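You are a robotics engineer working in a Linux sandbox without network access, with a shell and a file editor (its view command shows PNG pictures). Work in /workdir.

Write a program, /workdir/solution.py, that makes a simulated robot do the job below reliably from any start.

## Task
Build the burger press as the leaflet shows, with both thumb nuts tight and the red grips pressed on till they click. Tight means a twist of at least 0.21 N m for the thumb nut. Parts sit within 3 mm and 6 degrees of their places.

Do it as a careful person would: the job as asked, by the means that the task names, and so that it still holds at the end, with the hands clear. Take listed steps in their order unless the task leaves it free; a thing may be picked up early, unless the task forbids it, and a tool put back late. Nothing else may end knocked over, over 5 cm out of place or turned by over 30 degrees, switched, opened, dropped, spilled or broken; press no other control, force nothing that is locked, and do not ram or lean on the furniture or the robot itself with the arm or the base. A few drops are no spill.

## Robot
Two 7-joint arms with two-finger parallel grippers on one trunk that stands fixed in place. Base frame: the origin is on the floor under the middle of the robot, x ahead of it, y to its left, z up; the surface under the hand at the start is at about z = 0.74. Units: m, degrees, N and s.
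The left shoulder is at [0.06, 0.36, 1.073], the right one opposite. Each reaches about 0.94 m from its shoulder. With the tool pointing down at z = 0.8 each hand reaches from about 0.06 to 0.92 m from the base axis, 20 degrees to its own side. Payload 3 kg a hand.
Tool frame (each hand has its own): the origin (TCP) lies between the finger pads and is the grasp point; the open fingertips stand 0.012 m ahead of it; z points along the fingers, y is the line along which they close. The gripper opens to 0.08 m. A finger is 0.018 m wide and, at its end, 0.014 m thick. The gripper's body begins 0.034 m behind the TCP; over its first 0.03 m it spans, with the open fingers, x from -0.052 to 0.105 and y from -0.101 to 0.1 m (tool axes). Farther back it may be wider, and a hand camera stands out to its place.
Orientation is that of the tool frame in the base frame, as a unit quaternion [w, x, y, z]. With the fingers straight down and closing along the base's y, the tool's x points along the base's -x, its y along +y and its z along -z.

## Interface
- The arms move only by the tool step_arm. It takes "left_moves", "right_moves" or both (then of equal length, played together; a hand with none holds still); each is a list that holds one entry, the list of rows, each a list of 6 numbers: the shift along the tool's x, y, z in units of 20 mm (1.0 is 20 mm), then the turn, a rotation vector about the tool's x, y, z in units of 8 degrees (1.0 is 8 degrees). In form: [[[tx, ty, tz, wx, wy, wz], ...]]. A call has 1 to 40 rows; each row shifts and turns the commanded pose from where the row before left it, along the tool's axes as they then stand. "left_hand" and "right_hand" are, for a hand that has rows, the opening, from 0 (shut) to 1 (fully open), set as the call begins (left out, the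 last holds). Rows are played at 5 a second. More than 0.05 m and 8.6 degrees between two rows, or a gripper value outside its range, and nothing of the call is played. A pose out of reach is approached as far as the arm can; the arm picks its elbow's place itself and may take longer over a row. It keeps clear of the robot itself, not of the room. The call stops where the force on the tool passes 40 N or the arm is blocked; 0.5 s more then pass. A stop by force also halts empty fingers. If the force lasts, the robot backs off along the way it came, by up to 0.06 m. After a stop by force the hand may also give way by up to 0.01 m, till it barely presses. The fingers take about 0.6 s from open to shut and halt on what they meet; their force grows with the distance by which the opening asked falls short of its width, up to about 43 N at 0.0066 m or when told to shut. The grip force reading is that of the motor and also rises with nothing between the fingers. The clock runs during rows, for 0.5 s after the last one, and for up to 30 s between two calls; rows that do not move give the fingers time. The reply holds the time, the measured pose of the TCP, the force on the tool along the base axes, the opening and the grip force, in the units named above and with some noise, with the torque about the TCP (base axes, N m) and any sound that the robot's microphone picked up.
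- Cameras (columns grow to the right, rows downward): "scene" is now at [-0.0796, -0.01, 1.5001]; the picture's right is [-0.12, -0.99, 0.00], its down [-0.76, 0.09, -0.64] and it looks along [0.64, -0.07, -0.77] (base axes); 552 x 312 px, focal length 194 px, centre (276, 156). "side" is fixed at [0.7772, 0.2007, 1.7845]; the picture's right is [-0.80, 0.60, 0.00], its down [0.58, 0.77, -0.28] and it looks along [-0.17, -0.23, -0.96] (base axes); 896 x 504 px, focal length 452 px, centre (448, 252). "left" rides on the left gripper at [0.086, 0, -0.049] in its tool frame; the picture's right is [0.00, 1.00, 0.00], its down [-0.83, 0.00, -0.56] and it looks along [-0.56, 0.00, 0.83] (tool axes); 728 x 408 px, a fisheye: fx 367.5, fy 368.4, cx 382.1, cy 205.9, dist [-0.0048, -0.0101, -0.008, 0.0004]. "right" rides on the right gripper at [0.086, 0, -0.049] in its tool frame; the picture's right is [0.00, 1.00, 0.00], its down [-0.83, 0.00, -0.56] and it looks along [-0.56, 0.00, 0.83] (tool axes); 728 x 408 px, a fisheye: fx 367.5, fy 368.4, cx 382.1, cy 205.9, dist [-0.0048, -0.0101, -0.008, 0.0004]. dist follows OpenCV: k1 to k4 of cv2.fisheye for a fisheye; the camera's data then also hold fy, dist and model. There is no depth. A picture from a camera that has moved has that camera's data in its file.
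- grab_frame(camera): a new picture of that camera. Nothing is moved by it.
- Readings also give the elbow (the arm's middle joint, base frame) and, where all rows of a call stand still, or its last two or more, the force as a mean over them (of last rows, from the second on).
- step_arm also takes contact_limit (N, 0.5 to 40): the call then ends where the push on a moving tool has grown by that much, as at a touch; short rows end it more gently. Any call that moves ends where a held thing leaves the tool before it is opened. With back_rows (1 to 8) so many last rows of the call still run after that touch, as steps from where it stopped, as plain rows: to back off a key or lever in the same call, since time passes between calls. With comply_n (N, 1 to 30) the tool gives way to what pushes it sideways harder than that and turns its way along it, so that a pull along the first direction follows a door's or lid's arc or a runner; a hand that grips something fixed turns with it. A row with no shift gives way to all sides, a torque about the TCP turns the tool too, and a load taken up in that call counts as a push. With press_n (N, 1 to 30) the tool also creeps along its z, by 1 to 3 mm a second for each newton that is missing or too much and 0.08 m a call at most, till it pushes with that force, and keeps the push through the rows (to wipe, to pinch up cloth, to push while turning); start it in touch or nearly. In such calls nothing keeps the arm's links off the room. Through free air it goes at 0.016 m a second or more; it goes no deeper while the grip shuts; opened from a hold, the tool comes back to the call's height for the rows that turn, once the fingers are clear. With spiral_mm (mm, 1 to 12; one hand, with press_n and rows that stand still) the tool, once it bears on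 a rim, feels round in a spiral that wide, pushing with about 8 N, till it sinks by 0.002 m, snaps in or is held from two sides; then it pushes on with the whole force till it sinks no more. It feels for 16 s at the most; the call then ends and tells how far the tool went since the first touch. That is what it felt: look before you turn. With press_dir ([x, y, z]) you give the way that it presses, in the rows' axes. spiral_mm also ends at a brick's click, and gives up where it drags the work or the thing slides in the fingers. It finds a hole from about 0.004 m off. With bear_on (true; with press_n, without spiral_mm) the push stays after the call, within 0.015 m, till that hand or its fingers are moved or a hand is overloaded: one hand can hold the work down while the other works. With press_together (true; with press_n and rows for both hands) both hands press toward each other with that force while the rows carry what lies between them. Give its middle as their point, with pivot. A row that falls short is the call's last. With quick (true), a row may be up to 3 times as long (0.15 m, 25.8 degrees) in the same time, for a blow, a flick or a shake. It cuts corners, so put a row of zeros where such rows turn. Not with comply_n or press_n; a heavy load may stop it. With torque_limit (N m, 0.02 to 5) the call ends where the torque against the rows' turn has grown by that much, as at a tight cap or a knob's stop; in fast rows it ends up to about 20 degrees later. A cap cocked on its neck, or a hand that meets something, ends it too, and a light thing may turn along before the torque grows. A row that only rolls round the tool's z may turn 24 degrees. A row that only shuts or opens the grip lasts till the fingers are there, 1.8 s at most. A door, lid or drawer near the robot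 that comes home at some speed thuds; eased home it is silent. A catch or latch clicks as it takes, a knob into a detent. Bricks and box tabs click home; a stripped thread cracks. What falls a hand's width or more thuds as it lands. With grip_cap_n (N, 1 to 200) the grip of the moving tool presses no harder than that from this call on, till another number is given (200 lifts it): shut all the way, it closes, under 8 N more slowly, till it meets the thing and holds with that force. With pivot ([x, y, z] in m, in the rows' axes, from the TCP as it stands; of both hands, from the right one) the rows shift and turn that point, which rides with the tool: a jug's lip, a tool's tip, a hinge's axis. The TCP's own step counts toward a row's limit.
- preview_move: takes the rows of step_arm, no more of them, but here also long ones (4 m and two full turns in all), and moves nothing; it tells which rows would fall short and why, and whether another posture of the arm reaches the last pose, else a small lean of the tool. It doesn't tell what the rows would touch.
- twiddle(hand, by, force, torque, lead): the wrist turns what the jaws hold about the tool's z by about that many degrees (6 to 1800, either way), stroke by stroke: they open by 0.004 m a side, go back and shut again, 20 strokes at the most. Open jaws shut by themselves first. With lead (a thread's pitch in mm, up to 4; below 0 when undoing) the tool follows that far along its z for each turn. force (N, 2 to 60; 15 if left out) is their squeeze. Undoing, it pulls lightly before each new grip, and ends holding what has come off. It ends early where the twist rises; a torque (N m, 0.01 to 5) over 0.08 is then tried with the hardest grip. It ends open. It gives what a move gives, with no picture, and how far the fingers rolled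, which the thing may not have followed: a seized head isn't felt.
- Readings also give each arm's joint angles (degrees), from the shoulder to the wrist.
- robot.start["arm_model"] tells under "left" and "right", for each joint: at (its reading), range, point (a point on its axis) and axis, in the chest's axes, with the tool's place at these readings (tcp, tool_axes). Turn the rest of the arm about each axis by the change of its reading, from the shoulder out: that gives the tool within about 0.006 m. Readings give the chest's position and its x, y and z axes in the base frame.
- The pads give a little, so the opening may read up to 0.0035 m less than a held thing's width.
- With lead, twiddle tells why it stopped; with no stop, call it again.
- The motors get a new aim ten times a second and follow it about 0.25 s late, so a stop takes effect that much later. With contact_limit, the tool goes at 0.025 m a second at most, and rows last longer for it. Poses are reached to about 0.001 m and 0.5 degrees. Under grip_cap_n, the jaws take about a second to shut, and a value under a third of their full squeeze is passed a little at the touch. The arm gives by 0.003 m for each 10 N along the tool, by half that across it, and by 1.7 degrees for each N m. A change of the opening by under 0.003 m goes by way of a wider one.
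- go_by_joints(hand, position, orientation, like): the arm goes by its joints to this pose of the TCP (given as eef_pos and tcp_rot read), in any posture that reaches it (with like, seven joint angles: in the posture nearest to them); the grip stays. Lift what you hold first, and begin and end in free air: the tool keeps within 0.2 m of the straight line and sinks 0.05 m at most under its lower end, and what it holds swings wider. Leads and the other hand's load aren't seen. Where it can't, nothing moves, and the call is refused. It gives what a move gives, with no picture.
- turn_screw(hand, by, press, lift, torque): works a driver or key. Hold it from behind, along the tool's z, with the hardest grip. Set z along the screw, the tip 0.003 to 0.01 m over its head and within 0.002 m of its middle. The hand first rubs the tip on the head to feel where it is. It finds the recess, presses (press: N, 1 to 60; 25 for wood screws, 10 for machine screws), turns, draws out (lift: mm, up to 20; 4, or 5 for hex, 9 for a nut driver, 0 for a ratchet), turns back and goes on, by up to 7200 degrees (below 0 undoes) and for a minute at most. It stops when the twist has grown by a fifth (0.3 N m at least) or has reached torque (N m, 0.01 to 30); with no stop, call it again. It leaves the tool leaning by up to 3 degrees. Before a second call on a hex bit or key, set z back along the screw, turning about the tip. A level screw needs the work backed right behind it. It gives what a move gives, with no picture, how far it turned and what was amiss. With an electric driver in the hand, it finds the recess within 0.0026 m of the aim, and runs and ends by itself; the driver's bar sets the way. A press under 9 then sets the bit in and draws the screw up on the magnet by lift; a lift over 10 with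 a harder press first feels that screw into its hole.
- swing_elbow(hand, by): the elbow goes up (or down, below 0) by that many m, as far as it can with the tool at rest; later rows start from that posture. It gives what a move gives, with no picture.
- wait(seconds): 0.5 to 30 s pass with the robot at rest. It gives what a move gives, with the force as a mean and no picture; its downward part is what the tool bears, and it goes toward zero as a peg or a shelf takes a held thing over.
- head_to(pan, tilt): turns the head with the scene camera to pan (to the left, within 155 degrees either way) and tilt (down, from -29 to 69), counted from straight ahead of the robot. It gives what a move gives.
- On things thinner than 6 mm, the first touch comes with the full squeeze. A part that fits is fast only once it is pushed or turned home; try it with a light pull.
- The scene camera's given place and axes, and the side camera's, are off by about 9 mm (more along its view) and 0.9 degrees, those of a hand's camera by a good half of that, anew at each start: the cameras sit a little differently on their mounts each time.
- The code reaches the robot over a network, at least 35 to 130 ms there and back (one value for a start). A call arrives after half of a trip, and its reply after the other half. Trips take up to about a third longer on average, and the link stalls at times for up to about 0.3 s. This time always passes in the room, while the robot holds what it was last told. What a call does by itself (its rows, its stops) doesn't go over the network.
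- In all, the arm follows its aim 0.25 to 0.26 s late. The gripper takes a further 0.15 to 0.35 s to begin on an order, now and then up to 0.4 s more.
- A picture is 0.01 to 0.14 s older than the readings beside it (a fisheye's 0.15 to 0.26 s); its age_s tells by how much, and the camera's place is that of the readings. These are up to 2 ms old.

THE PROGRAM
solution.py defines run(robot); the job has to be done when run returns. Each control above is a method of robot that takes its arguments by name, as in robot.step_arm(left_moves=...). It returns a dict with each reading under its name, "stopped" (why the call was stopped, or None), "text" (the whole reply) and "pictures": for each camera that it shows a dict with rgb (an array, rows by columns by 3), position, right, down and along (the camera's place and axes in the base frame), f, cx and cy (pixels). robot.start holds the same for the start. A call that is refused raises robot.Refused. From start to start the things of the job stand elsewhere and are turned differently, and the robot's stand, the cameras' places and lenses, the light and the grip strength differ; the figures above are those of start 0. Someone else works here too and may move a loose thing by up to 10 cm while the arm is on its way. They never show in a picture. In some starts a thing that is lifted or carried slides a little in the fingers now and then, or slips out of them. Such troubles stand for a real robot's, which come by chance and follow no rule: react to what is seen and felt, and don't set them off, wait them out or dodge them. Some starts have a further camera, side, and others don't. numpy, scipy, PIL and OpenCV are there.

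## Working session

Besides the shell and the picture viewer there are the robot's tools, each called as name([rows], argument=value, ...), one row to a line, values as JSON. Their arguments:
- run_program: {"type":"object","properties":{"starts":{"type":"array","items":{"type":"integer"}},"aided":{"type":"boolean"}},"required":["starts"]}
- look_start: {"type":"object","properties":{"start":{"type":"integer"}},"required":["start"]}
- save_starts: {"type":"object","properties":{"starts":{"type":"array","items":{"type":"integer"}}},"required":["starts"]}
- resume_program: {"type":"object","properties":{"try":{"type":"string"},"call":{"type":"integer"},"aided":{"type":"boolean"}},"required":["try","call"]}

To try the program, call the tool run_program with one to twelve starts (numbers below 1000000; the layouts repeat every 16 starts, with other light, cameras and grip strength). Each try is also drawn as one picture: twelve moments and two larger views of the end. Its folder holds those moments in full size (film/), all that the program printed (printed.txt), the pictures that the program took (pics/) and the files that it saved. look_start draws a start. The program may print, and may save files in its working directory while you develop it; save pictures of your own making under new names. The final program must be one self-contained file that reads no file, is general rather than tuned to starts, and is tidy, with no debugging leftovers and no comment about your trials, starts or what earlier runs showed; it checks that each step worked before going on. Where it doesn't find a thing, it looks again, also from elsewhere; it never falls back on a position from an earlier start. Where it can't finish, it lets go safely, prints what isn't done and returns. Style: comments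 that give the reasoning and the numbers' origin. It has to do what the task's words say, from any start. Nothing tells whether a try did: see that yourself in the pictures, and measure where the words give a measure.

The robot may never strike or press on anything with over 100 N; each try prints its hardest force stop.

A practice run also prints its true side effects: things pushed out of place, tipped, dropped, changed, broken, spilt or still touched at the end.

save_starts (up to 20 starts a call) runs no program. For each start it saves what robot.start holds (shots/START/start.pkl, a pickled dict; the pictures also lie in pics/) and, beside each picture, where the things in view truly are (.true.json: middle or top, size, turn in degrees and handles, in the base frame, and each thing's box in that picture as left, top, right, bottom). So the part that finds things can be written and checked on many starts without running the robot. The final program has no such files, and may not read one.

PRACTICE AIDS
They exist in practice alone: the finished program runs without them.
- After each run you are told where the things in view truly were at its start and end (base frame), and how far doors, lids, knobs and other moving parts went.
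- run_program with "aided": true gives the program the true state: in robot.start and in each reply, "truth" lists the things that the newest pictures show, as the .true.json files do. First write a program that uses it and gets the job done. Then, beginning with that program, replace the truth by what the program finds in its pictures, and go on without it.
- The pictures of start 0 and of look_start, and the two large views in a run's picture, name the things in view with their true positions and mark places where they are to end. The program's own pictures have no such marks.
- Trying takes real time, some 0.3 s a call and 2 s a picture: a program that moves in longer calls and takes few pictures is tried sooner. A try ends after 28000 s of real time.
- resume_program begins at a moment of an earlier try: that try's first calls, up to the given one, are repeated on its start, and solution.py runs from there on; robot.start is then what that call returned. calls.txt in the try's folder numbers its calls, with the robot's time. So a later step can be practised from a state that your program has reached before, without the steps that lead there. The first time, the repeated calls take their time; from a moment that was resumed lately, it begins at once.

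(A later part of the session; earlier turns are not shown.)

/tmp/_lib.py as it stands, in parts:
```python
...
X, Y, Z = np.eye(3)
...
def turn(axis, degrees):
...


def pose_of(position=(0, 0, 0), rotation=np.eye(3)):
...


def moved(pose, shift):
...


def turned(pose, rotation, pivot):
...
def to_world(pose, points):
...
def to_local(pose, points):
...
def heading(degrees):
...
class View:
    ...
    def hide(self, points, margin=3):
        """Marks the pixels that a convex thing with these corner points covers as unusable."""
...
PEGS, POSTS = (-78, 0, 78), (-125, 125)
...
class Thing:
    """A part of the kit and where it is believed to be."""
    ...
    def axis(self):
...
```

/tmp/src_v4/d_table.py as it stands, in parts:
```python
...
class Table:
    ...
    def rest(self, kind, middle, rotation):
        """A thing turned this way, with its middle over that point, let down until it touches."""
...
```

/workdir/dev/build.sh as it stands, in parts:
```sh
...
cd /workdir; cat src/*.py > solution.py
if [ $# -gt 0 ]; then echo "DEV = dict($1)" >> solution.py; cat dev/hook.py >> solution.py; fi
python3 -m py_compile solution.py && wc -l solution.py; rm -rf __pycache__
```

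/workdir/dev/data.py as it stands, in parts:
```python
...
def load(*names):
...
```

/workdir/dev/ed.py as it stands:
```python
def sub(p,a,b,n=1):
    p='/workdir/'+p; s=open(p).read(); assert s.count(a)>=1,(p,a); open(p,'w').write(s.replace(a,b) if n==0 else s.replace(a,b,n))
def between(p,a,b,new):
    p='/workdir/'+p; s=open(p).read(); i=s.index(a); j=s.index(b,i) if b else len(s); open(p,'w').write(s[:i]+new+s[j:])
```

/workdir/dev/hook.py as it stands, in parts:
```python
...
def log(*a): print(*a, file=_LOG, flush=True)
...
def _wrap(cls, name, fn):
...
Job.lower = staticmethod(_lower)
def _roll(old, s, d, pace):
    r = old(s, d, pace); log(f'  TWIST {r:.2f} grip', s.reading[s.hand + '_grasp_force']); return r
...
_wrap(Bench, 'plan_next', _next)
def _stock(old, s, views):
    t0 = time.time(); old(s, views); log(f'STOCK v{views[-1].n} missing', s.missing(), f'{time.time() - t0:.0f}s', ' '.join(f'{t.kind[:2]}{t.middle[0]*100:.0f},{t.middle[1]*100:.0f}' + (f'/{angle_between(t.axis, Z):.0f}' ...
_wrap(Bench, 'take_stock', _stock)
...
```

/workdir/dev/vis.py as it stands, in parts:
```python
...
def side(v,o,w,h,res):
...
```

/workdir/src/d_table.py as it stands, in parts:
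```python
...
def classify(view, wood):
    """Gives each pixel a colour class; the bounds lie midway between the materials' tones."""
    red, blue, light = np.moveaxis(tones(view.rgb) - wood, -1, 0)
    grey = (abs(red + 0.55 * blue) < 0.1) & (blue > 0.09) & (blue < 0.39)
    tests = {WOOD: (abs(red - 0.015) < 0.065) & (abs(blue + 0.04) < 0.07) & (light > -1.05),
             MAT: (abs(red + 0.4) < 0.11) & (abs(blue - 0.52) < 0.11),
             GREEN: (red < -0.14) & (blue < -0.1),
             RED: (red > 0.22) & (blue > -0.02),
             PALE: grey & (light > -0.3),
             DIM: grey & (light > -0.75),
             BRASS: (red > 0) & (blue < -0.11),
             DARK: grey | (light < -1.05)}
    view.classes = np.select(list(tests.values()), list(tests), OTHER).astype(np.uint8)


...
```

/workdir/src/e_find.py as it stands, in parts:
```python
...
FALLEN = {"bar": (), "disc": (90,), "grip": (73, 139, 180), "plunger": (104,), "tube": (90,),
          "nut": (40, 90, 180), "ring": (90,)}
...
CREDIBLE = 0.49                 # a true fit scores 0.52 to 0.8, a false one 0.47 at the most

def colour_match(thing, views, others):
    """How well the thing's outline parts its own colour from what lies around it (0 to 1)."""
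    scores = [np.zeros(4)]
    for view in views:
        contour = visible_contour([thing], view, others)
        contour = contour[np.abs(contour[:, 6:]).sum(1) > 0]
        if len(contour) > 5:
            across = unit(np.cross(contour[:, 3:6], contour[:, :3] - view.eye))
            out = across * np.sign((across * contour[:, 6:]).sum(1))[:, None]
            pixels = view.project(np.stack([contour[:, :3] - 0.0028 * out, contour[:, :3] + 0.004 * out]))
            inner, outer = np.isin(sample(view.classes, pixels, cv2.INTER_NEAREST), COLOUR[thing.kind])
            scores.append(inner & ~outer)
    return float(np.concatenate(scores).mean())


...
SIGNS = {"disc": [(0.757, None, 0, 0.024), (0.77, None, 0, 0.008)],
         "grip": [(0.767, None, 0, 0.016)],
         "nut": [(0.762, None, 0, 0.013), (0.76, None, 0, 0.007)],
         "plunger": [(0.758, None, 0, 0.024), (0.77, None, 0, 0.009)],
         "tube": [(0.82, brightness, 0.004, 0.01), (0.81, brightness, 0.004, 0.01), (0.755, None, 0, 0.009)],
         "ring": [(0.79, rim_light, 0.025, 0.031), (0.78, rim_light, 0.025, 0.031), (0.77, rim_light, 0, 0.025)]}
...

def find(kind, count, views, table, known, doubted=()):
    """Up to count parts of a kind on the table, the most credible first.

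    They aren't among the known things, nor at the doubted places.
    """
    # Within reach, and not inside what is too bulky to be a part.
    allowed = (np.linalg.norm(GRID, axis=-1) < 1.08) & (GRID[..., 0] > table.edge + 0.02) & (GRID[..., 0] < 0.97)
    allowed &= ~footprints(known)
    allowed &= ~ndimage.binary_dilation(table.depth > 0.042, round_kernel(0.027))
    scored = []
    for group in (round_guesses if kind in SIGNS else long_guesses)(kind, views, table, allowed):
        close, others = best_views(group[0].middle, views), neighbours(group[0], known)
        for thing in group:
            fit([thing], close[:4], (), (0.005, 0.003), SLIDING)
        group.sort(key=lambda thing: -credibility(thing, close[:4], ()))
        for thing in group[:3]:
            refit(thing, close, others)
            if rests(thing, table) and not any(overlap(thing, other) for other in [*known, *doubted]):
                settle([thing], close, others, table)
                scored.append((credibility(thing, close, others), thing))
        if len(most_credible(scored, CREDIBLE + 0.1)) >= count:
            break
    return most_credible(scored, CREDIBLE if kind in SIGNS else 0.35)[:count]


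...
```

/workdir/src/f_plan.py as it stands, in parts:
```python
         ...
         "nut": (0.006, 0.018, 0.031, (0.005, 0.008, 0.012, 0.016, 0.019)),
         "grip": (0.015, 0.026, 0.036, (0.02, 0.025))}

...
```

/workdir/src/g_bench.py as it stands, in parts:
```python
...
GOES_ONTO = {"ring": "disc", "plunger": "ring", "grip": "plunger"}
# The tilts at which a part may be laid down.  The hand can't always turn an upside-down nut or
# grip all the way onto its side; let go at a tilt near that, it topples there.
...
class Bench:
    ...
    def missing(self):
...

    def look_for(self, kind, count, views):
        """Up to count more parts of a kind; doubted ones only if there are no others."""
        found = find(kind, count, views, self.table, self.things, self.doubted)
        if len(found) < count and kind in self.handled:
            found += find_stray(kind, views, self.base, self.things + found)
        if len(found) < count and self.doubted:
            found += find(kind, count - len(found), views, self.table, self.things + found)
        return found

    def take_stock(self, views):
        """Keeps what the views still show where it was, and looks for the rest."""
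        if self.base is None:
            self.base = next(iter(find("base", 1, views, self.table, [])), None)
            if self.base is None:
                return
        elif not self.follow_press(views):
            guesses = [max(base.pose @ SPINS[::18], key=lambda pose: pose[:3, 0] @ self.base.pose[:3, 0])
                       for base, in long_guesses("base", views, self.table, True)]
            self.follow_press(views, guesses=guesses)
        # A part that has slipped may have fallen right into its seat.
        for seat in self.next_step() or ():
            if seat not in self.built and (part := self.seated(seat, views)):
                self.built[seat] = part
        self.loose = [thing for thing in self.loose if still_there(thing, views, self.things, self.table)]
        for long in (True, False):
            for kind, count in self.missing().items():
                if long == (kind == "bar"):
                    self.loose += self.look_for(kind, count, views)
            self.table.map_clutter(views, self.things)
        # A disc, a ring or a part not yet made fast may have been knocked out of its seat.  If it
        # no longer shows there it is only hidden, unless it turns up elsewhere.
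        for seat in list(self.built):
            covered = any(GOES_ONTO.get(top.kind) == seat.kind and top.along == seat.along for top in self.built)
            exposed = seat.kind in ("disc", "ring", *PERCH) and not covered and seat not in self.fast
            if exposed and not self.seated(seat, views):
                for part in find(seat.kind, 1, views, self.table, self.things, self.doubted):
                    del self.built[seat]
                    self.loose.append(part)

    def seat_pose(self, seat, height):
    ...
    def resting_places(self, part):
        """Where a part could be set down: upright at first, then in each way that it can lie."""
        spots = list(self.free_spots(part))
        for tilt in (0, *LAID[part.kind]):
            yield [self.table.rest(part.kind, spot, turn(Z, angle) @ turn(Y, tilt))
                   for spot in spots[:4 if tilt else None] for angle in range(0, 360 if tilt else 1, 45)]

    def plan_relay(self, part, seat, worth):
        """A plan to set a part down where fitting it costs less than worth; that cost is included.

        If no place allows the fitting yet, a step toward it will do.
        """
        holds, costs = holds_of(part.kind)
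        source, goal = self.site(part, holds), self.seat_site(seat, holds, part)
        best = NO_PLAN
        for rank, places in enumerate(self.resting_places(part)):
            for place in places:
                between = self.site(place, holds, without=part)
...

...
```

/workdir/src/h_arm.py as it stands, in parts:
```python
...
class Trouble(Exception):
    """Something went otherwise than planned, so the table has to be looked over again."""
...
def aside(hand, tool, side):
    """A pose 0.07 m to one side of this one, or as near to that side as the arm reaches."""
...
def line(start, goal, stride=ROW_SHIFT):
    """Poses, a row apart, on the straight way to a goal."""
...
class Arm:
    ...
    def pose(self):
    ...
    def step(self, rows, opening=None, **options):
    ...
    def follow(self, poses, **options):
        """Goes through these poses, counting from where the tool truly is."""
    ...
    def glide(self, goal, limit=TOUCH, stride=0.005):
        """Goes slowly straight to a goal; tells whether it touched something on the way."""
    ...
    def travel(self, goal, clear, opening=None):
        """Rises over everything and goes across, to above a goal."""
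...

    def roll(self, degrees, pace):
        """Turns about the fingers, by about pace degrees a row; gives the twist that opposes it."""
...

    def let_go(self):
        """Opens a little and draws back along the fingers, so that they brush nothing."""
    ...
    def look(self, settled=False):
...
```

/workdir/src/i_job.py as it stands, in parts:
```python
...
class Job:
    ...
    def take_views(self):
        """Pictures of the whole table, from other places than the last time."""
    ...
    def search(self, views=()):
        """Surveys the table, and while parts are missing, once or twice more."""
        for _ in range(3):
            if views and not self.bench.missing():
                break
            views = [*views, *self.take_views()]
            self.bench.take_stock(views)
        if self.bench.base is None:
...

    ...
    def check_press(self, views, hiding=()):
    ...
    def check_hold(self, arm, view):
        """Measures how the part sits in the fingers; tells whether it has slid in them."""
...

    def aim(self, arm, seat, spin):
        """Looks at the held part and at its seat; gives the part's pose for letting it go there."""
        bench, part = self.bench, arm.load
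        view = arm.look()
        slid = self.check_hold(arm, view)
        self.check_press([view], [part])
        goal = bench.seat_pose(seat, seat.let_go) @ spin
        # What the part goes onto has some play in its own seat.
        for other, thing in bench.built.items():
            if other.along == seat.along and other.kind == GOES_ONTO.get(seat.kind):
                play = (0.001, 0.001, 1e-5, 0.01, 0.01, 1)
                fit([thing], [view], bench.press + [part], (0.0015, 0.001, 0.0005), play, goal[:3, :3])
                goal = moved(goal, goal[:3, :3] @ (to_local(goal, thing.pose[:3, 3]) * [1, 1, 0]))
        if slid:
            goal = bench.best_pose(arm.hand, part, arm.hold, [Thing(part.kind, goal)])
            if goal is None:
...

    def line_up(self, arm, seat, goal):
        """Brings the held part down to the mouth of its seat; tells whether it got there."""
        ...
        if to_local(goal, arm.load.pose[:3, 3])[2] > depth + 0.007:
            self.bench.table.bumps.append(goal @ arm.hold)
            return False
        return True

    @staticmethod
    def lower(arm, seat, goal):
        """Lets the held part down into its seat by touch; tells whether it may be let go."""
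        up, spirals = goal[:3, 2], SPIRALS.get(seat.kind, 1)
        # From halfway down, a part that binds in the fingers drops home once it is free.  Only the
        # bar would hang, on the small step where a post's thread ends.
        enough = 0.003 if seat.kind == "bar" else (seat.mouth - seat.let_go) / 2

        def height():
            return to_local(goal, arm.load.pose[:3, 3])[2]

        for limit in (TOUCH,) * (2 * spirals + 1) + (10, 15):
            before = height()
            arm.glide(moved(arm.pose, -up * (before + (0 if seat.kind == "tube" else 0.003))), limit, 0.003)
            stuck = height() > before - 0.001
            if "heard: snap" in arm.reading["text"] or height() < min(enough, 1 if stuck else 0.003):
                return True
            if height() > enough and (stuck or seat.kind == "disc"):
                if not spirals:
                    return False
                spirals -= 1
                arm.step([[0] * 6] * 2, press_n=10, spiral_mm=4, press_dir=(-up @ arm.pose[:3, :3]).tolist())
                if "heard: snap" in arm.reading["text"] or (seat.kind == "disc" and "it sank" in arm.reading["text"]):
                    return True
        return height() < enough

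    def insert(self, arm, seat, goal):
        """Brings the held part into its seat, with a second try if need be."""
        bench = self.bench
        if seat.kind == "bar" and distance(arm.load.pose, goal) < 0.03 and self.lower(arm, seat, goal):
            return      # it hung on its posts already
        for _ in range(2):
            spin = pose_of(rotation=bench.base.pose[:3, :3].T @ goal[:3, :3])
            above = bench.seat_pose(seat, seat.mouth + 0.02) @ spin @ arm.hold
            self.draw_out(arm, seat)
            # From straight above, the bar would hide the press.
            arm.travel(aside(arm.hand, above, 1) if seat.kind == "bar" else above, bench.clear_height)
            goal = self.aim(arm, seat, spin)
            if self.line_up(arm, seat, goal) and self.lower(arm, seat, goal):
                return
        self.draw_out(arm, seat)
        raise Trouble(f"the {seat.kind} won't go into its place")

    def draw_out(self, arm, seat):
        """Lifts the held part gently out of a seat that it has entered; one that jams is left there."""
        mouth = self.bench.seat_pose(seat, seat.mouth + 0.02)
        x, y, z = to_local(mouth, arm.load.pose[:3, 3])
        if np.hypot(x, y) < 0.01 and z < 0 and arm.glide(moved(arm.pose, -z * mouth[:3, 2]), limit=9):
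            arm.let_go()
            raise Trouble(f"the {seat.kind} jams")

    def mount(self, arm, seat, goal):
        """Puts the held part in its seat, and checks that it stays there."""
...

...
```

resume_program(try="025_start111", call=347)

```text
start 111: the program ran to its end; ended at 590 s after 15 calls; force stops 0; side effects: press bridge is still touched; picture: runs/026_start111/film.png
truly, at the start (base frame, m): press base middle [0.588, 0.03, 0.815], turned -90.0 degrees; mould disc middle [0.534, 0.282, 0.755], turned -1.0 degrees; mould ring middle [0.532, 0.389, 0.77], turned -5.0 degrees; plunger middle [0.563, -0.175, 0.796], turned -90.0 degrees; mould disc middle [0.642, 0.262, 0.755], turned -35.0 degrees; mould ring middle [0.692, 0.081, 0.77], turned -159.0 degrees; plunger middle [0.475, -0.054, 0.791], turned 35.0 degrees; mould disc middle [0.768, 0.276, 0.755], turned -81.0 degrees; mould ring middle [0.473, 0.171, 0.76], turned -23.0 degrees; plunger middle [0.765, -0.171, 0.796], turned -157.0 degrees; bridge bar middle [0.768, 0.03, 0.756], turned -89.0 degrees; spacer tube middle [0.482, 0.243, 0.775], turned -86.0 degrees; spacer tube middle [0.638, -0.216, 0.785], turned -149.0 degrees; palm grip middle [0.581, -0.319, 0.766], turned -145.0 degrees; palm grip middle [0.785, -0.289, 0.766], turned 2.0 degrees; palm grip middle [0.664, -0.278, 0.766], turned 111.0 degrees
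truly, at the end (base frame, m): press base middle [0.588, 0.03, 0.815], turned -90.0 degrees; mould disc middle [0.588, 0.03, 0.774], turned 32.0 degrees; mould ring middle [0.588, 0.029, 0.789], turned -70.0 degrees; plunger middle [0.588, 0.028, 0.826], turned -92.0 degrees; mould disc middle [0.588, 0.108, 0.774], turned -37.0 degrees; mould ring middle [0.588, -0.048, 0.789], turned -176.0 degrees; plunger middle [0.589, 0.108, 0.826], turned 84.0 degrees; mould disc middle [0.588, -0.048, 0.774], turned -103.0 degrees; mould ring middle [0.589, 0.108, 0.789], turned -24.0 degrees; plunger middle [0.588, -0.048, 0.826], turned -139.0 degrees; bridge bar middle [0.588, 0.03, 0.884], turned -90.0 degrees; spacer tube middle [0.588, 0.156, 0.804], turned -100.0 degrees; spacer tube middle [0.588, -0.095, 0.804], turned -177.0 degrees; palm grip middle [0.581, -0.319, 0.766], turned -145.0 degrees; palm grip middle [0.785, -0.289, 0.766], turned 2.0 degrees; palm grip middle [0.664, -0.278, 0.766], turned 111.0 degrees
start [0. 0. 0.] yaw 0.0 F [-0.01 -0.8   2.6 ] T [-0.02  0.    0.  ] 
wait [-0.  -0.1  0. ] yaw -0.2 F [ 0.6  -0.21  2.5 ] T [0.   0.03 0.  ] 
glide [0.3 0.1 3.1] yaw -0.2 F [0.6  0.29 1.7 ] T [ 0.    0.02 -0.05] S
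wait [0.2 0.2 3.1] yaw -0.2 F [-0.4 -0.4  3.2] T [ 0.03 -0.01  0.  ] 
down [0.5 0.4 4.2] yaw -0.2 F [ 0.5 -0.   0.4] T [0.03 0.19 0.04] 
down [0.5 0.3 4.3] yaw 0.0 F [0.21 0.6  0.2 ] T [-0.04  0.22  0.01] 
down [0.1 0.2 5.4] yaw 0.0 F [-0.39  0.9   0.1 ] T [0.02 0.27 0.03] 
wait2 [0.2 0.2 5.4] yaw 0.0 F [-0.39  0.8   0.3 ] T [0.01 0.26 0.04] 
yaw 0.3 [0.2 0.2 5.4] yaw 0.0 F [-0.11  0.1   1.2 ] T [0.   0.28 0.06] 
yaw 0.3 [0.6 1.2 5.1] yaw 0.5 F [-0.11 -0.4   1.2 ] T [0.01 0.12 0.  ] 
yaw -0.9 [ 0.7 -1.1  6.3] yaw -0.6 F [ 0.32 -0.1   2.8 ] T [ 0.02 -0.03 -0.03] 
yaw -0.3 [ 0.6 -0.9  6.6] yaw -0.6 F [0.91 0.2  2.19] T [-0.02  0.    0.04] 
yaw -0.3 [ 0.7 -1.6  6.6] yaw -0.8 F [-0.69  1.3   2.  ] T [ 0.   -0.02  0.2 ] 
yaw 1.2 [0.2 0.8 5.4] yaw -0.0 F [0.1 0.5 1.4] T [-0.03  0.08 -0.  ] 
yaw 0.3 [0.2 0.7 5.3] yaw 0.0 F [-0.8  -0.19  2.2 ] T [-0.01  0.04  0.01] 
yaw -0.9 [-0.  -0.6  6.1] yaw -0.5 F [-0.7  0.2  3.1] T [ 0.01 -0.01  0.02]
```

```bash
cd /workdir; export OMP_NUM_THREADS=1 OPENBLAS_NUM_THREADS=1
python3 - <<'E'
import sys; sys.path.insert(0,'dev')
from ed import *
sub('src/h_arm.py','''    def roll(self, degrees, pace):''','''    def bearing(self):
        """The force on the tool along the held part's axis, and the torque about the part's y axis."""
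        self.step([[0] * 6] * 3)
        _, across, along = self.load.pose[:3, :3].T
        return np.array([along @ self.reading[self.hand + "_ft_force"], across @ self.reading[self.hand + "_torque"]])

    def roll(self, degrees, pace):''')
sub('src/i_job.py','''    def aim(self, arm, seat, spin):
        """Looks at the held part and at its seat; gives the part's pose for letting it go there."""
        bench, part = self.bench, arm.load
        view = arm.look()
        slid = self.check_hold(arm, view)
        self.check_press([view], [part])
''','''    def aim(self, arm, seat, spin):
        """Looks at the held part and at its seat; gives the part's pose for letting it go there."""
        bench, part, views = self.bench, arm.load, []
        above = bench.seat_pose(seat, seat.mouth + 0.02) @ spin @ arm.hold
        if seat.kind == "bar":
            # From straight above, the bar would hide the press; and its turn has to be right to half a degree.
            arm.travel(aside(arm.hand, above @ pose_of(0.07 * X), -1), bench.clear_height)
            views.append(arm.look())
            views[0].hide(to_world(part.pose, part.shape.corners), margin=9)
            above = aside(arm.hand, above, 1)
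        arm.travel(above, bench.clear_height)
        view = arm.look()
        slid = self.check_hold(arm, view)
        self.check_press([*views, view], [part])
''')
sub('src/i_job.py','''            self.bench.table.bumps.append(goal @ arm.hold)
            return False
        return True

''','''            self.bench.table.bumps.append(goal @ arm.hold)
            return False
        return seat.kind != "bar" or self.find_posts(arm, moved(goal, goal[:3, 2] * depth))

    @staticmethod
    def find_posts(arm, on_tips):
        """Feels for the posts' tips with the bar's end holes; tells whether both have entered.

        With one end on a tip, the bar swings in the pads at a mere 2 N, or 0.27 N m, and would soon
        jam askew.  So it is pressed on by only 2.5 mm, and then shifted till it bears nothing.
        """
        free, up = arm.bearing(), on_tips[:3, 2]
        arm.follow(line(arm.pose, moved(on_tips @ arm.hold, -0.0025 * up), 0.002))
        caught, start, tries = None, None, 0
        for _ in range(30):
            force, torque = arm.bearing() - free
            if force < 3.5 and abs(torque) < 0.1:
                return True
            ends = "both" if force > 3.5 else np.sign(torque)
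            if ends != caught:
                caught, start, tries = ends, arm.pose, 0
            tries += 1
            if tries > (12 if ends == "both" else 6):
                break
            if ends == "both":      # a spiral out to 4 mm
                arm.follow([moved(start, on_tips[:3, :3] @ heading(80 * tries) * (0.001 + 0.00025 * tries))])
            else:                   # to and fro about the post that has entered, 1.5 mm wider each time
                post = to_world(arm.load.pose, X * ends * POSTS[1] / 1000)
                arm.follow([turned(start, turn(up, 0.35 * ((tries + 1) // 2) * (-1) ** tries), post)])
        return False

''')
between('src/i_job.py','    def insert(self','    def mount(','''    def insert(self, arm, seat, goal):
        """Brings the held part into its seat, with a second try if need be."""
        ends = to_local(goal, to_world(arm.load.pose, np.outer(POSTS, X) / 1000))
        threaded = np.linalg.norm(ends[:, :2] - np.outer(POSTS, X[:2]) / 1000, axis=1).max() < 0.003
        if seat.kind == "bar" and threaded and ends[:, 2].max() < 0.038 and self.lower(arm, seat, goal):
            return      # it hung on both its posts already
        for _ in range(2):
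            self.draw_out(arm, seat)
            goal = self.aim(arm, seat, pose_of(rotation=self.bench.base.pose[:3, :3].T @ goal[:3, :3]))
            if self.line_up(arm, seat, goal) and self.lower(arm, seat, goal):
                return
        self.draw_out(arm, seat)
        raise Trouble(f"the {seat.kind} won't go into its place")

    def draw_out(self, arm, seat):
        """Lifts the held part gently out of a seat that it has entered; one that jams is left there."""
        mouth = self.bench.seat_pose(seat, seat.mouth + 0.02)
        x, y, z = to_local(mouth, arm.load.pose[:3, 3])
        if np.hypot(x, y) < 0.025 and z < 0 and arm.glide(moved(arm.pose, -z * mouth[:3, 2]), limit=9):
            arm.let_go()
            raise Trouble(f"the {seat.kind} jams")

''')
# colours and fainter likenesses
sub('src/d_table.py','RED: (red > 0.22) & (blue > -0.02),','RED: (red > 0.22) & (blue > -0.02) | (red > 0.6) & (blue > -0.12),')
sub('src/e_find.py','''def find(kind, count, views, table, known, doubted=()):''','''def find(kind, count, views, table, known, doubted=(), least=CREDIBLE):''')
sub('src/e_find.py','CREDIBLE if kind in SIGNS else 0.35)[:count]','least if kind in SIGNS else 0.35)[:count]')
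sub('src/g_bench.py','''    def look_for(self, kind, count, views):
        """Up to count more parts of a kind; doubted ones only if there are no others."""
''','''    def look_for(self, kind, count, views, last_try):
        """Up to count more parts of a kind; doubted ones and faint likenesses only if there are no others."""
''')
sub('src/g_bench.py','''            found += find(kind, count - len(found), views, self.table, self.things + found)
        return found

    def take_stock(self, views):''','''            found += find(kind, count - len(found), views, self.table, self.things + found)
        if len(found) < count and last_try:
            found += find(kind, count - len(found), views, self.table, self.things + found, self.doubted, FAINT)
        return found

    def take_stock(self, views, last_try=False):''')
sub('src/g_bench.py','self.look_for(kind, count, views)','self.look_for(kind, count, views, last_try)')
sub('src/e_find.py','''

def colour_match(''','''
FAINT = 0.38                    # enough to be worth a closer look, when nothing better turns up


def colour_match('''.replace('\nFAINT','FAINT',1))
sub('src/i_job.py','''        for _ in range(3):
            if views and not self.bench.missing():
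                break
            views = [*views, *self.take_views()]
            self.bench.take_stock(views)''','''        for last_try in (False, False, True):
            if views and not self.bench.missing():
                break
            views = [*views, *self.take_views()]
            self.bench.take_stock(views, last_try)''')
between('src/g_bench.py','# The tilts at which a part may be laid down.','SEEN =','''# The tilts at which a part may be laid down.  The hand can't turn an upside-down nut or grip all
# the way onto its side.  Let go near that tilt, a little above the ground, it topples there.
LAID = FALLEN | {"nut": (40, 90, 104, 180), "grip": (73, 81, 89, 180)}
''')
between('src/g_bench.py','        for tilt in (0, *LAID[part.kind]):','    def plan_relay','''        for tilt in (0, *LAID[part.kind]):
            places = [self.table.rest(part.kind, spot, turn(Z, angle) @ turn(Y, tilt))
                      for spot in spots[:4 if tilt else None] for angle in range(0, 360 if tilt else 1, 45)]
            above = 0.011 if part.kind == "grip" and 73 < tilt < 90 else 0      # gives the hand room to lean
            yield [Thing(part.kind, moved(place.pose, above * Z)) for place in places]

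''')
sub('dev/hook.py','''def _stock(old, s, views):
    t0 = time.time(); old(s, views);''','''def _stock(old, s, views, *a):
    t0 = time.time(); old(s, views, *a);''')
sub('dev/hook.py','def _roll(old','''def _bear(old, s):
    r = old(s); log('  BEAR', np.round(r, 2)); return r
_wrap(Arm, 'bearing', _bear)
def _roll(old''')
E
sed -n '/^CREDIBLE/,+5p' src/e_find.py; python3 dev/w17.py 025_start104 554 grip & python3 dev/w6.py grip:180; python3 dev/w16.py; wait
```

```text
CREDIBLE = 0.49                 # a true fit scores 0.52 to 0.8, a false one 0.47 at the most
FAINT = 0.38                    # enough to be worth a closer look, when nothing better turns up


def colour_match(thing, views, others):
    """How well the thing's outline parts its own colour from what lies around it (0 to 1)."""
grip 180.0
    PLAN grip [62.  12.  76.6] tilt 180 RELAY right cost 20.2 tooltilt 28 pitch 152 at [ 2.3  0.  15.6] goal [58.1 14.6 77.6] tilt 81
       10s
    PLAN grip [59.7 14.6 77.8] tilt 81 -0.078 left cost 6.1 tooltilt 41 pitch -40 at [ 0.  0. 25.] goal [ 45.4 -16.9  85.4] tilt 3
       1s
[0.63, 0.64, 0.61, 0.44, 72.88, 0.23, -0.74, -0.5]
[0.62, 0.65, 0.59, 0.55, 72.97, 0.22, -0.75, -0.58]
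[0.61, 0.64, 0.57, 0.62, 72.66, 0.2, -0.76, -0.54]
[0.49, 0.45, 0.54, 0.52, 71.34, 0.08, -0.91, -0.41]
PLAN grip [ 84.4 -49.5  75.9] tilt 140 RELAY right cost 186.8 tooltilt 21/20 goal [42.  -8.8 77.2] tilt 180
PLAN grip [42.  -8.8 75.6] tilt 180 RELAY right cost 181.6 tooltilt 4/4 goal [42.  -8.8 77.2] tilt 180
PLAN grip [42.  -8.8 75.6] tilt 180 RELAY right cost 181.6 tooltilt 4/4 goal [42.  -8.8 77.2] tilt 180
PLAN grip [42.  -8.8 75.6] tilt 180 RELAY right cost 181.6 tooltilt 4/4 goal [42.  -8.8 77.2] tilt 180
```

```bash
cd /workdir; export OMP_NUM_THREADS=1 OPENBLAS_NUM_THREADS=1
python3 - <<'E'
import sys; sys.path.insert(0,'dev')
from ed import *
sub('src/f_plan.py','"grip": (0.015, 0.026, 0.036, (0.02, 0.025))}','"grip": (0.015, 0.026, 0.036, (0.016, 0.02, 0.025))}')
E
python3 dev/w17.py 025_start104 554 grip & python3 dev/w17.py 025_start104 501 grip;  wait; ls runs/025_start111/state* runs/025_start107/state* | tail -32 | tr '\n' ' ' | sed 's/runs.025_//g'
```

```text
PLAN grip [ 55.7 -57.2  76.6] tilt 0 0.0 right cost 2.0 tooltilt 0/0 goal [ 58.7 -27.   86.1] tilt 0
PLAN grip [ 84.4 -49.5  75.9] tilt 140 RELAY right cost 186.1 tooltilt 21/20 goal [42.  -8.8 77.2] tilt 180
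PLAN grip [42.  -8.8 75.6] tilt 180 RELAY right cost 181.3 tooltilt 4/4 goal [42.  -8.8 77.2] tilt 180
PLAN grip [42.  -8.8 75.6] tilt 180 RELAY right cost 181.3 tooltilt 4/4 goal [42.  -8.8 77.2] tilt 180
PLAN grip [42.  -8.8 75.6] tilt 180 RELAY right cost 181.3 tooltilt 4/4 goal [42.  -8.8 77.2] tilt 180
start107/state0514.pkl start107/state0546.pkl start107/state0594.pkl start107/state0641.pkl start107/state0689.pkl start107/state0737.pkl start107/state0784.pkl start107/state0830.pkl start107/state0878.pkl start111/state0022.pkl start111/state0050.pkl start111/state0078.pkl start111/state0105.pkl start111/state0133.pkl start111/state0161.pkl start111/state0190.pkl start111/state0216.pkl start111/state0244.pkl start111/state0272.pkl start111/state0299.pkl start111/state0329.pkl start111/state0384.pkl start111/state0429.pkl start111/state0475.pkl start111/state0521.pkl start111/state0570.pkl start111/state0601.pkl start111/state0648.pkl start111/state0695.pkl start111/state0742.pkl start111/state0789.pkl start111/state0837.pkl 
```

```bash
cd /workdir && wc -l src/*.py && cat dev/build.sh && cat dev/w17.py && cat dev/w19.py && ls runs | tail -20
```

```text
    81 src/a_head.py
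   123 src/b_view.py
   293 src/c_shape.py
   146 src/d_table.py
   247 src/e_find.py
   110 src/e_stray.py
   235 src/f_plan.py
   260 src/g_bench.py
   169 src/h_arm.py
   463 src/i_job.py
  2127 total
#!/bin/bash
# build.sh            -> clean solution.py ;  build.sh "skip=1,troubles=3" -> with logging hook
cd /workdir; cat src/*.py > solution.py
if [ $# -gt 0 ]; then echo "DEV = dict($1)" >> solution.py; cat dev/hook.py >> solution.py; fi
python3 -m py_compile solution.py && wc -l solution.py; rm -rf __pycache__
import sys; sys.path.insert(0,'/workdir/dev')
from w10 import *
def show(part,seat,p):
    print('PLAN',part.kind,part.middle*100,'tilt %.0f'%angle_between(part.axis,Z),seat.along if seat else 'RELAY',p.hand,'cost %.1f'%p.cost,'' if p.hand is None else 'tooltilt %.0f/%.0f goal %s tilt %.0f'%(angle_between(-(p.start@p.hold)[:3,2],Z),angle_between(-(p.goal@p.hold)[:3,2],Z),p.goal[:3,3]*100,angle_between(p.goal[:3,2],Z)),flush=True)
if __name__=='__main__':
  b=bench(g,sys.argv[1],int(sys.argv[2])); kind=sys.argv[3]; step=[s for st in STEPS for s in st if s.kind==kind and s not in b.built]
  for k in range(4):
    part,seat,p=b.plan_next(step); show(part,seat,p)
    if seat or p.hand is None: break
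    part.pose=p.goal
import sys; sys.path.insert(0,'/workdir/dev')
from w17 import *
b=bench(g,'025_start104',554); part=b.loose[0]; holds,costs=holds_of('grip')
spots=list(b.free_spots(part)); print(np.array(spots)[:,:2].round(2).tolist())
pitch=np.degrees(np.arctan2(-holds[:,0,2],-holds[:,2,2]))
def ok(site): 
    return sorted({int(round(pitch[h])) for h in range(len(holds)) for hand in HANDS if np.isfinite(site.best(hand,h)[0])})
print('source',ok(b.site(part,holds)))
for sp in spots[:4]:
    print(sp.round(2),'180:',ok(b.site(b.table.rest('grip',sp,turn(Y,180)),holds,without=part)))
    for tilt in (98,):
        print('   ',tilt,sorted({p for a in range(0,360,45) for p in ok(b.site(b.table.rest('grip',sp,turn(Z,a)@turn(Y,tilt)),holds,without=part))}))
024_start91
024_start92
024_start93
024_start94
024_start95
024_start96
024_start98
025_start104
025_start105
025_start106
025_start107
025_start108
025_start109
025_start110
025_start111
025_start112
025_start113
025_start114
025_start115
026_start111
```

```bash
cd /workdir && cat src/f_plan.py
```

```text
# ---------------------------------------------------------------- reach and room

SHOULDER = {"left": np.array([0.06, 0.36, 1.073]), "right": np.array([0.06, -0.36, 1.073])}
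DOWN = turn(Y, 180)             # fingers straight down, closing along y
SPINS = np.array([pose_of(rotation=turn(Z, angle)) for angle in range(0, 360, 10)])
GAP = 0.003                     # the least that the hand keeps from anything
PLAYS = (0.01, 0.006, 0.004)    # between an open finger and the part, the more the better


def posture(hand, tools):
    """How an arm stands, elbow up, with its tool at these poses; the sizes are the arm model's.

    Gives the wrist's centre, the axis that the wrist bends about, and the last three joints.
    """
    x, y, z, position = np.moveaxis(tools[..., :3, :], -1, 0)
    flange = position - 0.207 * z
    forearm = unit(flange - SHOULDER[hand])
    level = unit(np.cross(Z, forearm))
    for _ in range(6):
        # With its wrist nearly straight, the arm swings the elbow rather than rolls the forearm.
        out = unit(forearm - z * dot(forearm, z) + 0.6 * np.cross(z, level) * dot(forearm, z) ** 4)
        wrist = flange - 0.088 * out
        span = np.linalg.norm(wrist - SHOULDER[hand], axis=-1, keepdims=True)
        along = (wrist - SHOULDER[hand]) / span
        dip = np.arccos(np.clip((0.3928 ** 2 + span ** 2 - 0.3266 ** 2) / (0.7856 * span), -1, 1)) + 0.211
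        forearm = along * np.cos(dip) + np.cross(unit(np.cross(Z, along)), along) * np.sin(dip)
    hinge, mirror = np.cross(out, z), -1 if hand == "left" else 1
    fifth, sixth, seventh = np.degrees([np.arccos(np.clip(dot(hinge, level), -1, 1)),
                                        np.arctan2(dot(forearm, out), dot(forearm, z)),
                                        np.arctan2(mirror * dot(out, y), -dot(out, x))])[..., 0]
    return wrist, hinge, fifth, sixth, (seventh + 225) % 360 - 180      # counted from mid-range, -45


def strain(hand, tools):
    """What these tool poses cost an arm; infinite beyond its reach or near its joints' ends."""
    wrist, _, fifth, sixth, seventh = posture(hand, tools)
    span = np.linalg.norm(wrist - SHOULDER[hand], axis=-1)      # 0.719 with the arm stretched
    tilt = np.degrees(np.arccos(np.clip(-tools[..., 2, 2], -1, 1)))
    cost = ((tilt / 30) ** 2 + span + (np.maximum(span - 0.68, 0) / 0.025) ** 2 + (fifth / 80) ** 4
            + (np.maximum(25 - sixth, 0) / 25) ** 2 + (seventh / 115) ** 4)
    possible = (span < 0.715) & (fifth < 110) & (sixth > -20) & (abs(seventh) < 135)
    return np.where(possible, cost, np.inf)


def hand_boxes(opening):
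    """The low and the high corners of boxes round one half of the hand (y > 0), in the tool frame."""
    pad = opening / 2
    boxes = np.array([(-0.008, pad, -0.008, 0.008, pad + 0.016, 0.01),          # fingertip
                      (-0.011, pad, -0.02, 0.011, pad + 0.022, -0.008),         # finger
                      (-0.011, pad, -0.034, 0.011, pad + 0.028, -0.02),
                      (-0.021, 0, -0.11, 0.021, 0.101, -0.034),                 # body
                      (-0.027, 0, -0.11, 0.027, 0.065, -0.058),                 # which swells toward
                      (-0.031, 0, -0.11, 0.031, 0.03, -0.078),                  # its flange
                      (-0.053, 0, -0.11, -0.021, 0.018, -0.046),                # box on its back
                      (0.021, 0, -0.11, 0.07, 0.016, -0.064),                   # camera's stalk
                      (0.067, 0, -0.12, 0.116, 0.022, -0.041),                  # camera
                      (-0.046, 0, -0.2, 0.046, 0.101, -0.108)])                 # last link
    return boxes[:, :3], boxes[:, 3:]


def hand_corners(opening):
    half = np.array([list(itertools.product(*np.transpose(box))) for box in zip(*hand_boxes(opening))])
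    return np.concatenate([half, half * [1, -1, 1]], 1)


def closeness(gaps):
    """What it costs to pass things by these gaps; from 12 mm on, nothing."""
    return np.where(gaps < GAP, np.inf, 2 * np.maximum(1 - gaps / 0.012, 0) ** 2)


class Room:
    """What a hand may run into near one point.

    All things stand on the table, so a hand that has room at a pose also has room above it.
    """

    def __init__(self, table, things, point):
        clouds = [to_world(thing.pose, thing.shape.surface) for thing in things] + [table.clutter]
        clouds = [cloud[np.linalg.norm(cloud - point, axis=1) < 0.34] for cloud in clouds]
        self.table, self.points, self.count = table, np.vstack(clouds), len(clouds)
        self.owner = np.repeat(np.arange(len(clouds)), [len(cloud) for cloud in clouds])

    def ground(self, tools, opening):
        """What it costs to come this close to the table or the mat."""
        corners = np.einsum("nij,bcj->nbci", tools[:, :3, :3], hand_corners(opening)) + tools[:, None, None, :3, 3]
        gaps = (corners[..., 2] - self.table.level(corners, margin=GAP)).min(-1)
        return np.where(gaps[:, 0] < GAP, np.inf, closeness(0.6 * gaps[:, 1:]).sum(1))

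    def cost(self, hand, tool, opening):
        """What it costs to come this close to the things and the clutter."""
        local = to_local(tool, self.points)
        local[:, 1] = abs(local[:, 1])
        near = (local[:, 2] < 0.022) & (local[:, 1] < 0.115) & (abs(local[:, 0] - 0.032) < 0.097)
        low, high = hand_boxes(opening)
        outside = np.maximum(np.maximum(low - local[near, None], local[near, None] - high), 0)
        gaps = np.ones(self.count)
        np.minimum.at(gaps, self.owner[near], np.sqrt((outside ** 2).sum(-1).min(1)))
        # The wrist is a drum 0.16 m long and 0.058 m in radius, and less well placed than the hand.
        wrist, hinge = posture(hand, tool)[:2]
        offsets = self.points - wrist
        offsets -= np.clip(offsets @ hinge, -0.08, 0.08)[:, None] * hinge
        lowest = wrist[2] - 0.08 * abs(hinge[2]) - MAT_Z
        wrist_gap = min(np.sqrt((offsets ** 2).sum(1).min(initial=1)), lowest) - 0.058
        # The clutter is drawn generously, so the hand may go right up to it if nothing else will do.
        squeeze = 6 * max(1 - gaps[-1] / 0.016, 0) ** 2 if gaps[-1] > 0 else np.inf
        blocked = sum(distance(tool, bump) < 0.022 and min(abs(np.diag(tool.T @ bump)[1:3])) > 0.95
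                      for bump in self.table.bumps)
        return closeness(np.r_[gaps[:-1], 0.3 * wrist_gap]).sum() + squeeze + 8 * blocked


# ---------------------------------------------------------------- choosing how to hold a part

# Where the pads may hold a part: from which height, to which, its width there, and the heights
# on its axis that the tool may aim at.
HOLDS = {"disc": (0, 0.0103, 0.052, (0.005, 0.0137, 0.015, 0.0165)),
         "ring": (0, 0.04, 0.059, (0.02, 0.03, 0.038)),
         "plunger": (0.02, 0.089, 0.0118, (0.05, 0.07, 0.083)),
         "tube": (0, 0.07, 0.02, (0.05, 0.061, 0.068)),
         "bar": (0, 0.012, 0.03, (0.0137, 0.015, 0.0165)),
         "nut": (0.006, 0.018, 0.031, (0.005, 0.008, 0.012, 0.016, 0.019)),
         "grip": (0.015, 0.026, 0.036, (0.016, 0.02, 0.025))}


def width_of(kind):
    return HOLDS[kind][2]


def touch(kind, tool):
    """Over what length the pads of a tool at this pose, in a part's frame, touch the part."""
    low, high, width, _ = HOLDS[kind]
    middle = np.outer(np.linspace(low, high, 100), Z) + X * tool[0, 3] * (kind == "bar")
    x, _, z = np.moveaxis(to_local(tool, np.stack([middle + Y * width / 2, middle - Y * width / 2])), -1, 0)
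    return ((abs(x) < 0.007) & (z > -0.008) & (z < 0.012)).mean(1).min() * (high - low)


@functools.cache
def holds_of(kind):
    """Tool poses in a part's frame, closing square to its axis, and what each costs in firmness."""
    holds, costs = [], []
    # The bar may be held a little off its middle: the pads bear the torque of its 3.5 N.
    asides = (0, -0.015, 0.015) if kind == "bar" else (0,)
    for pitch, height, back, aside in itertools.product(range(-176, 180, 8), HOLDS[kind][3], (0, 0.005, 0.009), asides):
        rotation = turn(Y, pitch) @ DOWN
        tool = pose_of(Z * height + X * aside - back * rotation[:, 2], rotation)
        if touch(kind, tool) > 0.0055 and (back == 0 or abs(pitch) > 20):
            holds.append(tool)
            costs.append(2 * max(1 - touch(kind, tool) / 0.012, 0) + 60 * (back + abs(aside)))
    return np.array(holds), np.array(costs)


@functools.cache
def pinches():
    """Holds that do for sliding the bar: anywhere along it, even with the pads a little askew."""
    holds, tips = [], hand_corners(width_of("bar") + 2 * PLAYS[-1])[0]
    pitches, rolls = range(-24, 25, 8), (-10, -8, -5, 0, 5, 8, 10)
    for pitch, roll, aside in itertools.product(pitches, rolls, np.linspace(-0.135, 0.135, 11)):
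        rotation = turn(X, roll) @ turn(Y, pitch) @ DOWN
        holds.append(pose_of((aside, 0, GAP + 0.0004 - (tips @ rotation[2]).min()), rotation))
    holds, touches = np.array(holds), np.array([touch("bar", tool) for tool in holds])
    costs = 5 * (1 - touches / 0.012) + 15 * abs(holds[:, 0, 3])
    return holds[touches > 0.002], costs[touches > 0.002]


def alike_poses(kind, pose):
    """The poses in which a part looks just as it does in this one."""
    across = np.cross(Z, pose[:3, 2])
    if kind != "bar" and np.linalg.norm(across) > 0.1:      # one of them has its y axis level
        pose = pose_of(pose[:3, 3], np.column_stack([np.cross(unit(across), pose[:3, 2]), unit(across), pose[:3, 2]]))
    poses = pose @ (SPINS[::18] if kind == "bar" else SPINS)
    if kind in ENDS_ALIKE and pose[2, 2] < 0.5:
        poses = np.vstack([poses, poses @ pose_of(Z * SHAPES[kind].height, turn(X, 180))])
    return poses


# How the hand comes at a part: its opening, and how far to one side it stays, so that one finger
# draws the part over as they close.
Approach = collections.namedtuple("Approach", "opening drag")


class Site:
    """The ways in which the hands can hold a part at one place.

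    The part may be at any of the poses, and the arm has to reach up by rise from there as well.
    """

    def __init__(self, poses, holds, approaches, room, rise):
        self.poses, self.holds, self.approaches, self.room = poses, holds, approaches, room
        self.tools, self.bounds, self.solved = poses @ holds[:, None], {}, {}
        narrowest = min(approach.opening for approach in approaches)
        for hand in HANDS:
            bounds, downward = np.full(self.tools.shape[:2], np.inf), self.tools[..., 2, 2] < -0.1
            bounds[downward] = strain(hand, self.tools[downward])
            reached = np.isfinite(bounds)
            tools = self.tools[reached]
            bounds[reached] = (np.maximum(bounds[reached], strain(hand, moved(tools, Z * rise)))
                               + room.ground(tools, narrowest))
            self.bounds[hand] = bounds

    def best(self, hand, hold):
        """The lowest cost of a hold here, with the part's pose and the approach that go with it."""
        if (hand, hold) not in self.solved:
            best, bounds = (np.inf, None, None), self.bounds[hand][hold]
            for index, approach in itertools.product(np.argsort(bounds), self.approaches):
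                if bounds[index] >= best[0]:
                    break
                tool = moved(self.tools[hold, index], approach.drag)
                cost = bounds[index] + 50 * np.linalg.norm(approach.drag)
                cost += self.room.cost(hand, tool, approach.opening) if cost < best[0] else 0
                if cost < best[0] and np.isfinite(self.room.ground(tool[None], approach.opening)[0]):
                    best = cost, self.poses[index], approach
            self.solved[hand, hold] = best
        return self.solved[hand, hold]


# The start and the goal are the part's poses; the hold is the tool's pose in the part's frame.
Plan = collections.namedtuple("Plan", "cost hand hold approach start goal")
NO_PLAN = Plan(np.inf, None, None, None, None, None)


def plan_carry(source, target, costs):
    """The best way to pick a part up at one site so that it can be set down at the other."""
    best = NO_PLAN
    for hand in HANDS:
        bounds = source.bounds[hand].min(1) + target.bounds[hand].min(1) + costs
        for hold in np.argsort(bounds):
            if bounds[hold] >= best.cost:
                break
            cost, start, approach = source.best(hand, hold)
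            if cost + costs[hold] + target.bounds[hand][hold].min() < best.cost:
                more, goal, _ = target.best(hand, hold)
                if cost + costs[hold] + more < best.cost:
                    best = Plan(cost + costs[hold] + more, hand, source.holds[hold], approach, start, goal)
    return best
```

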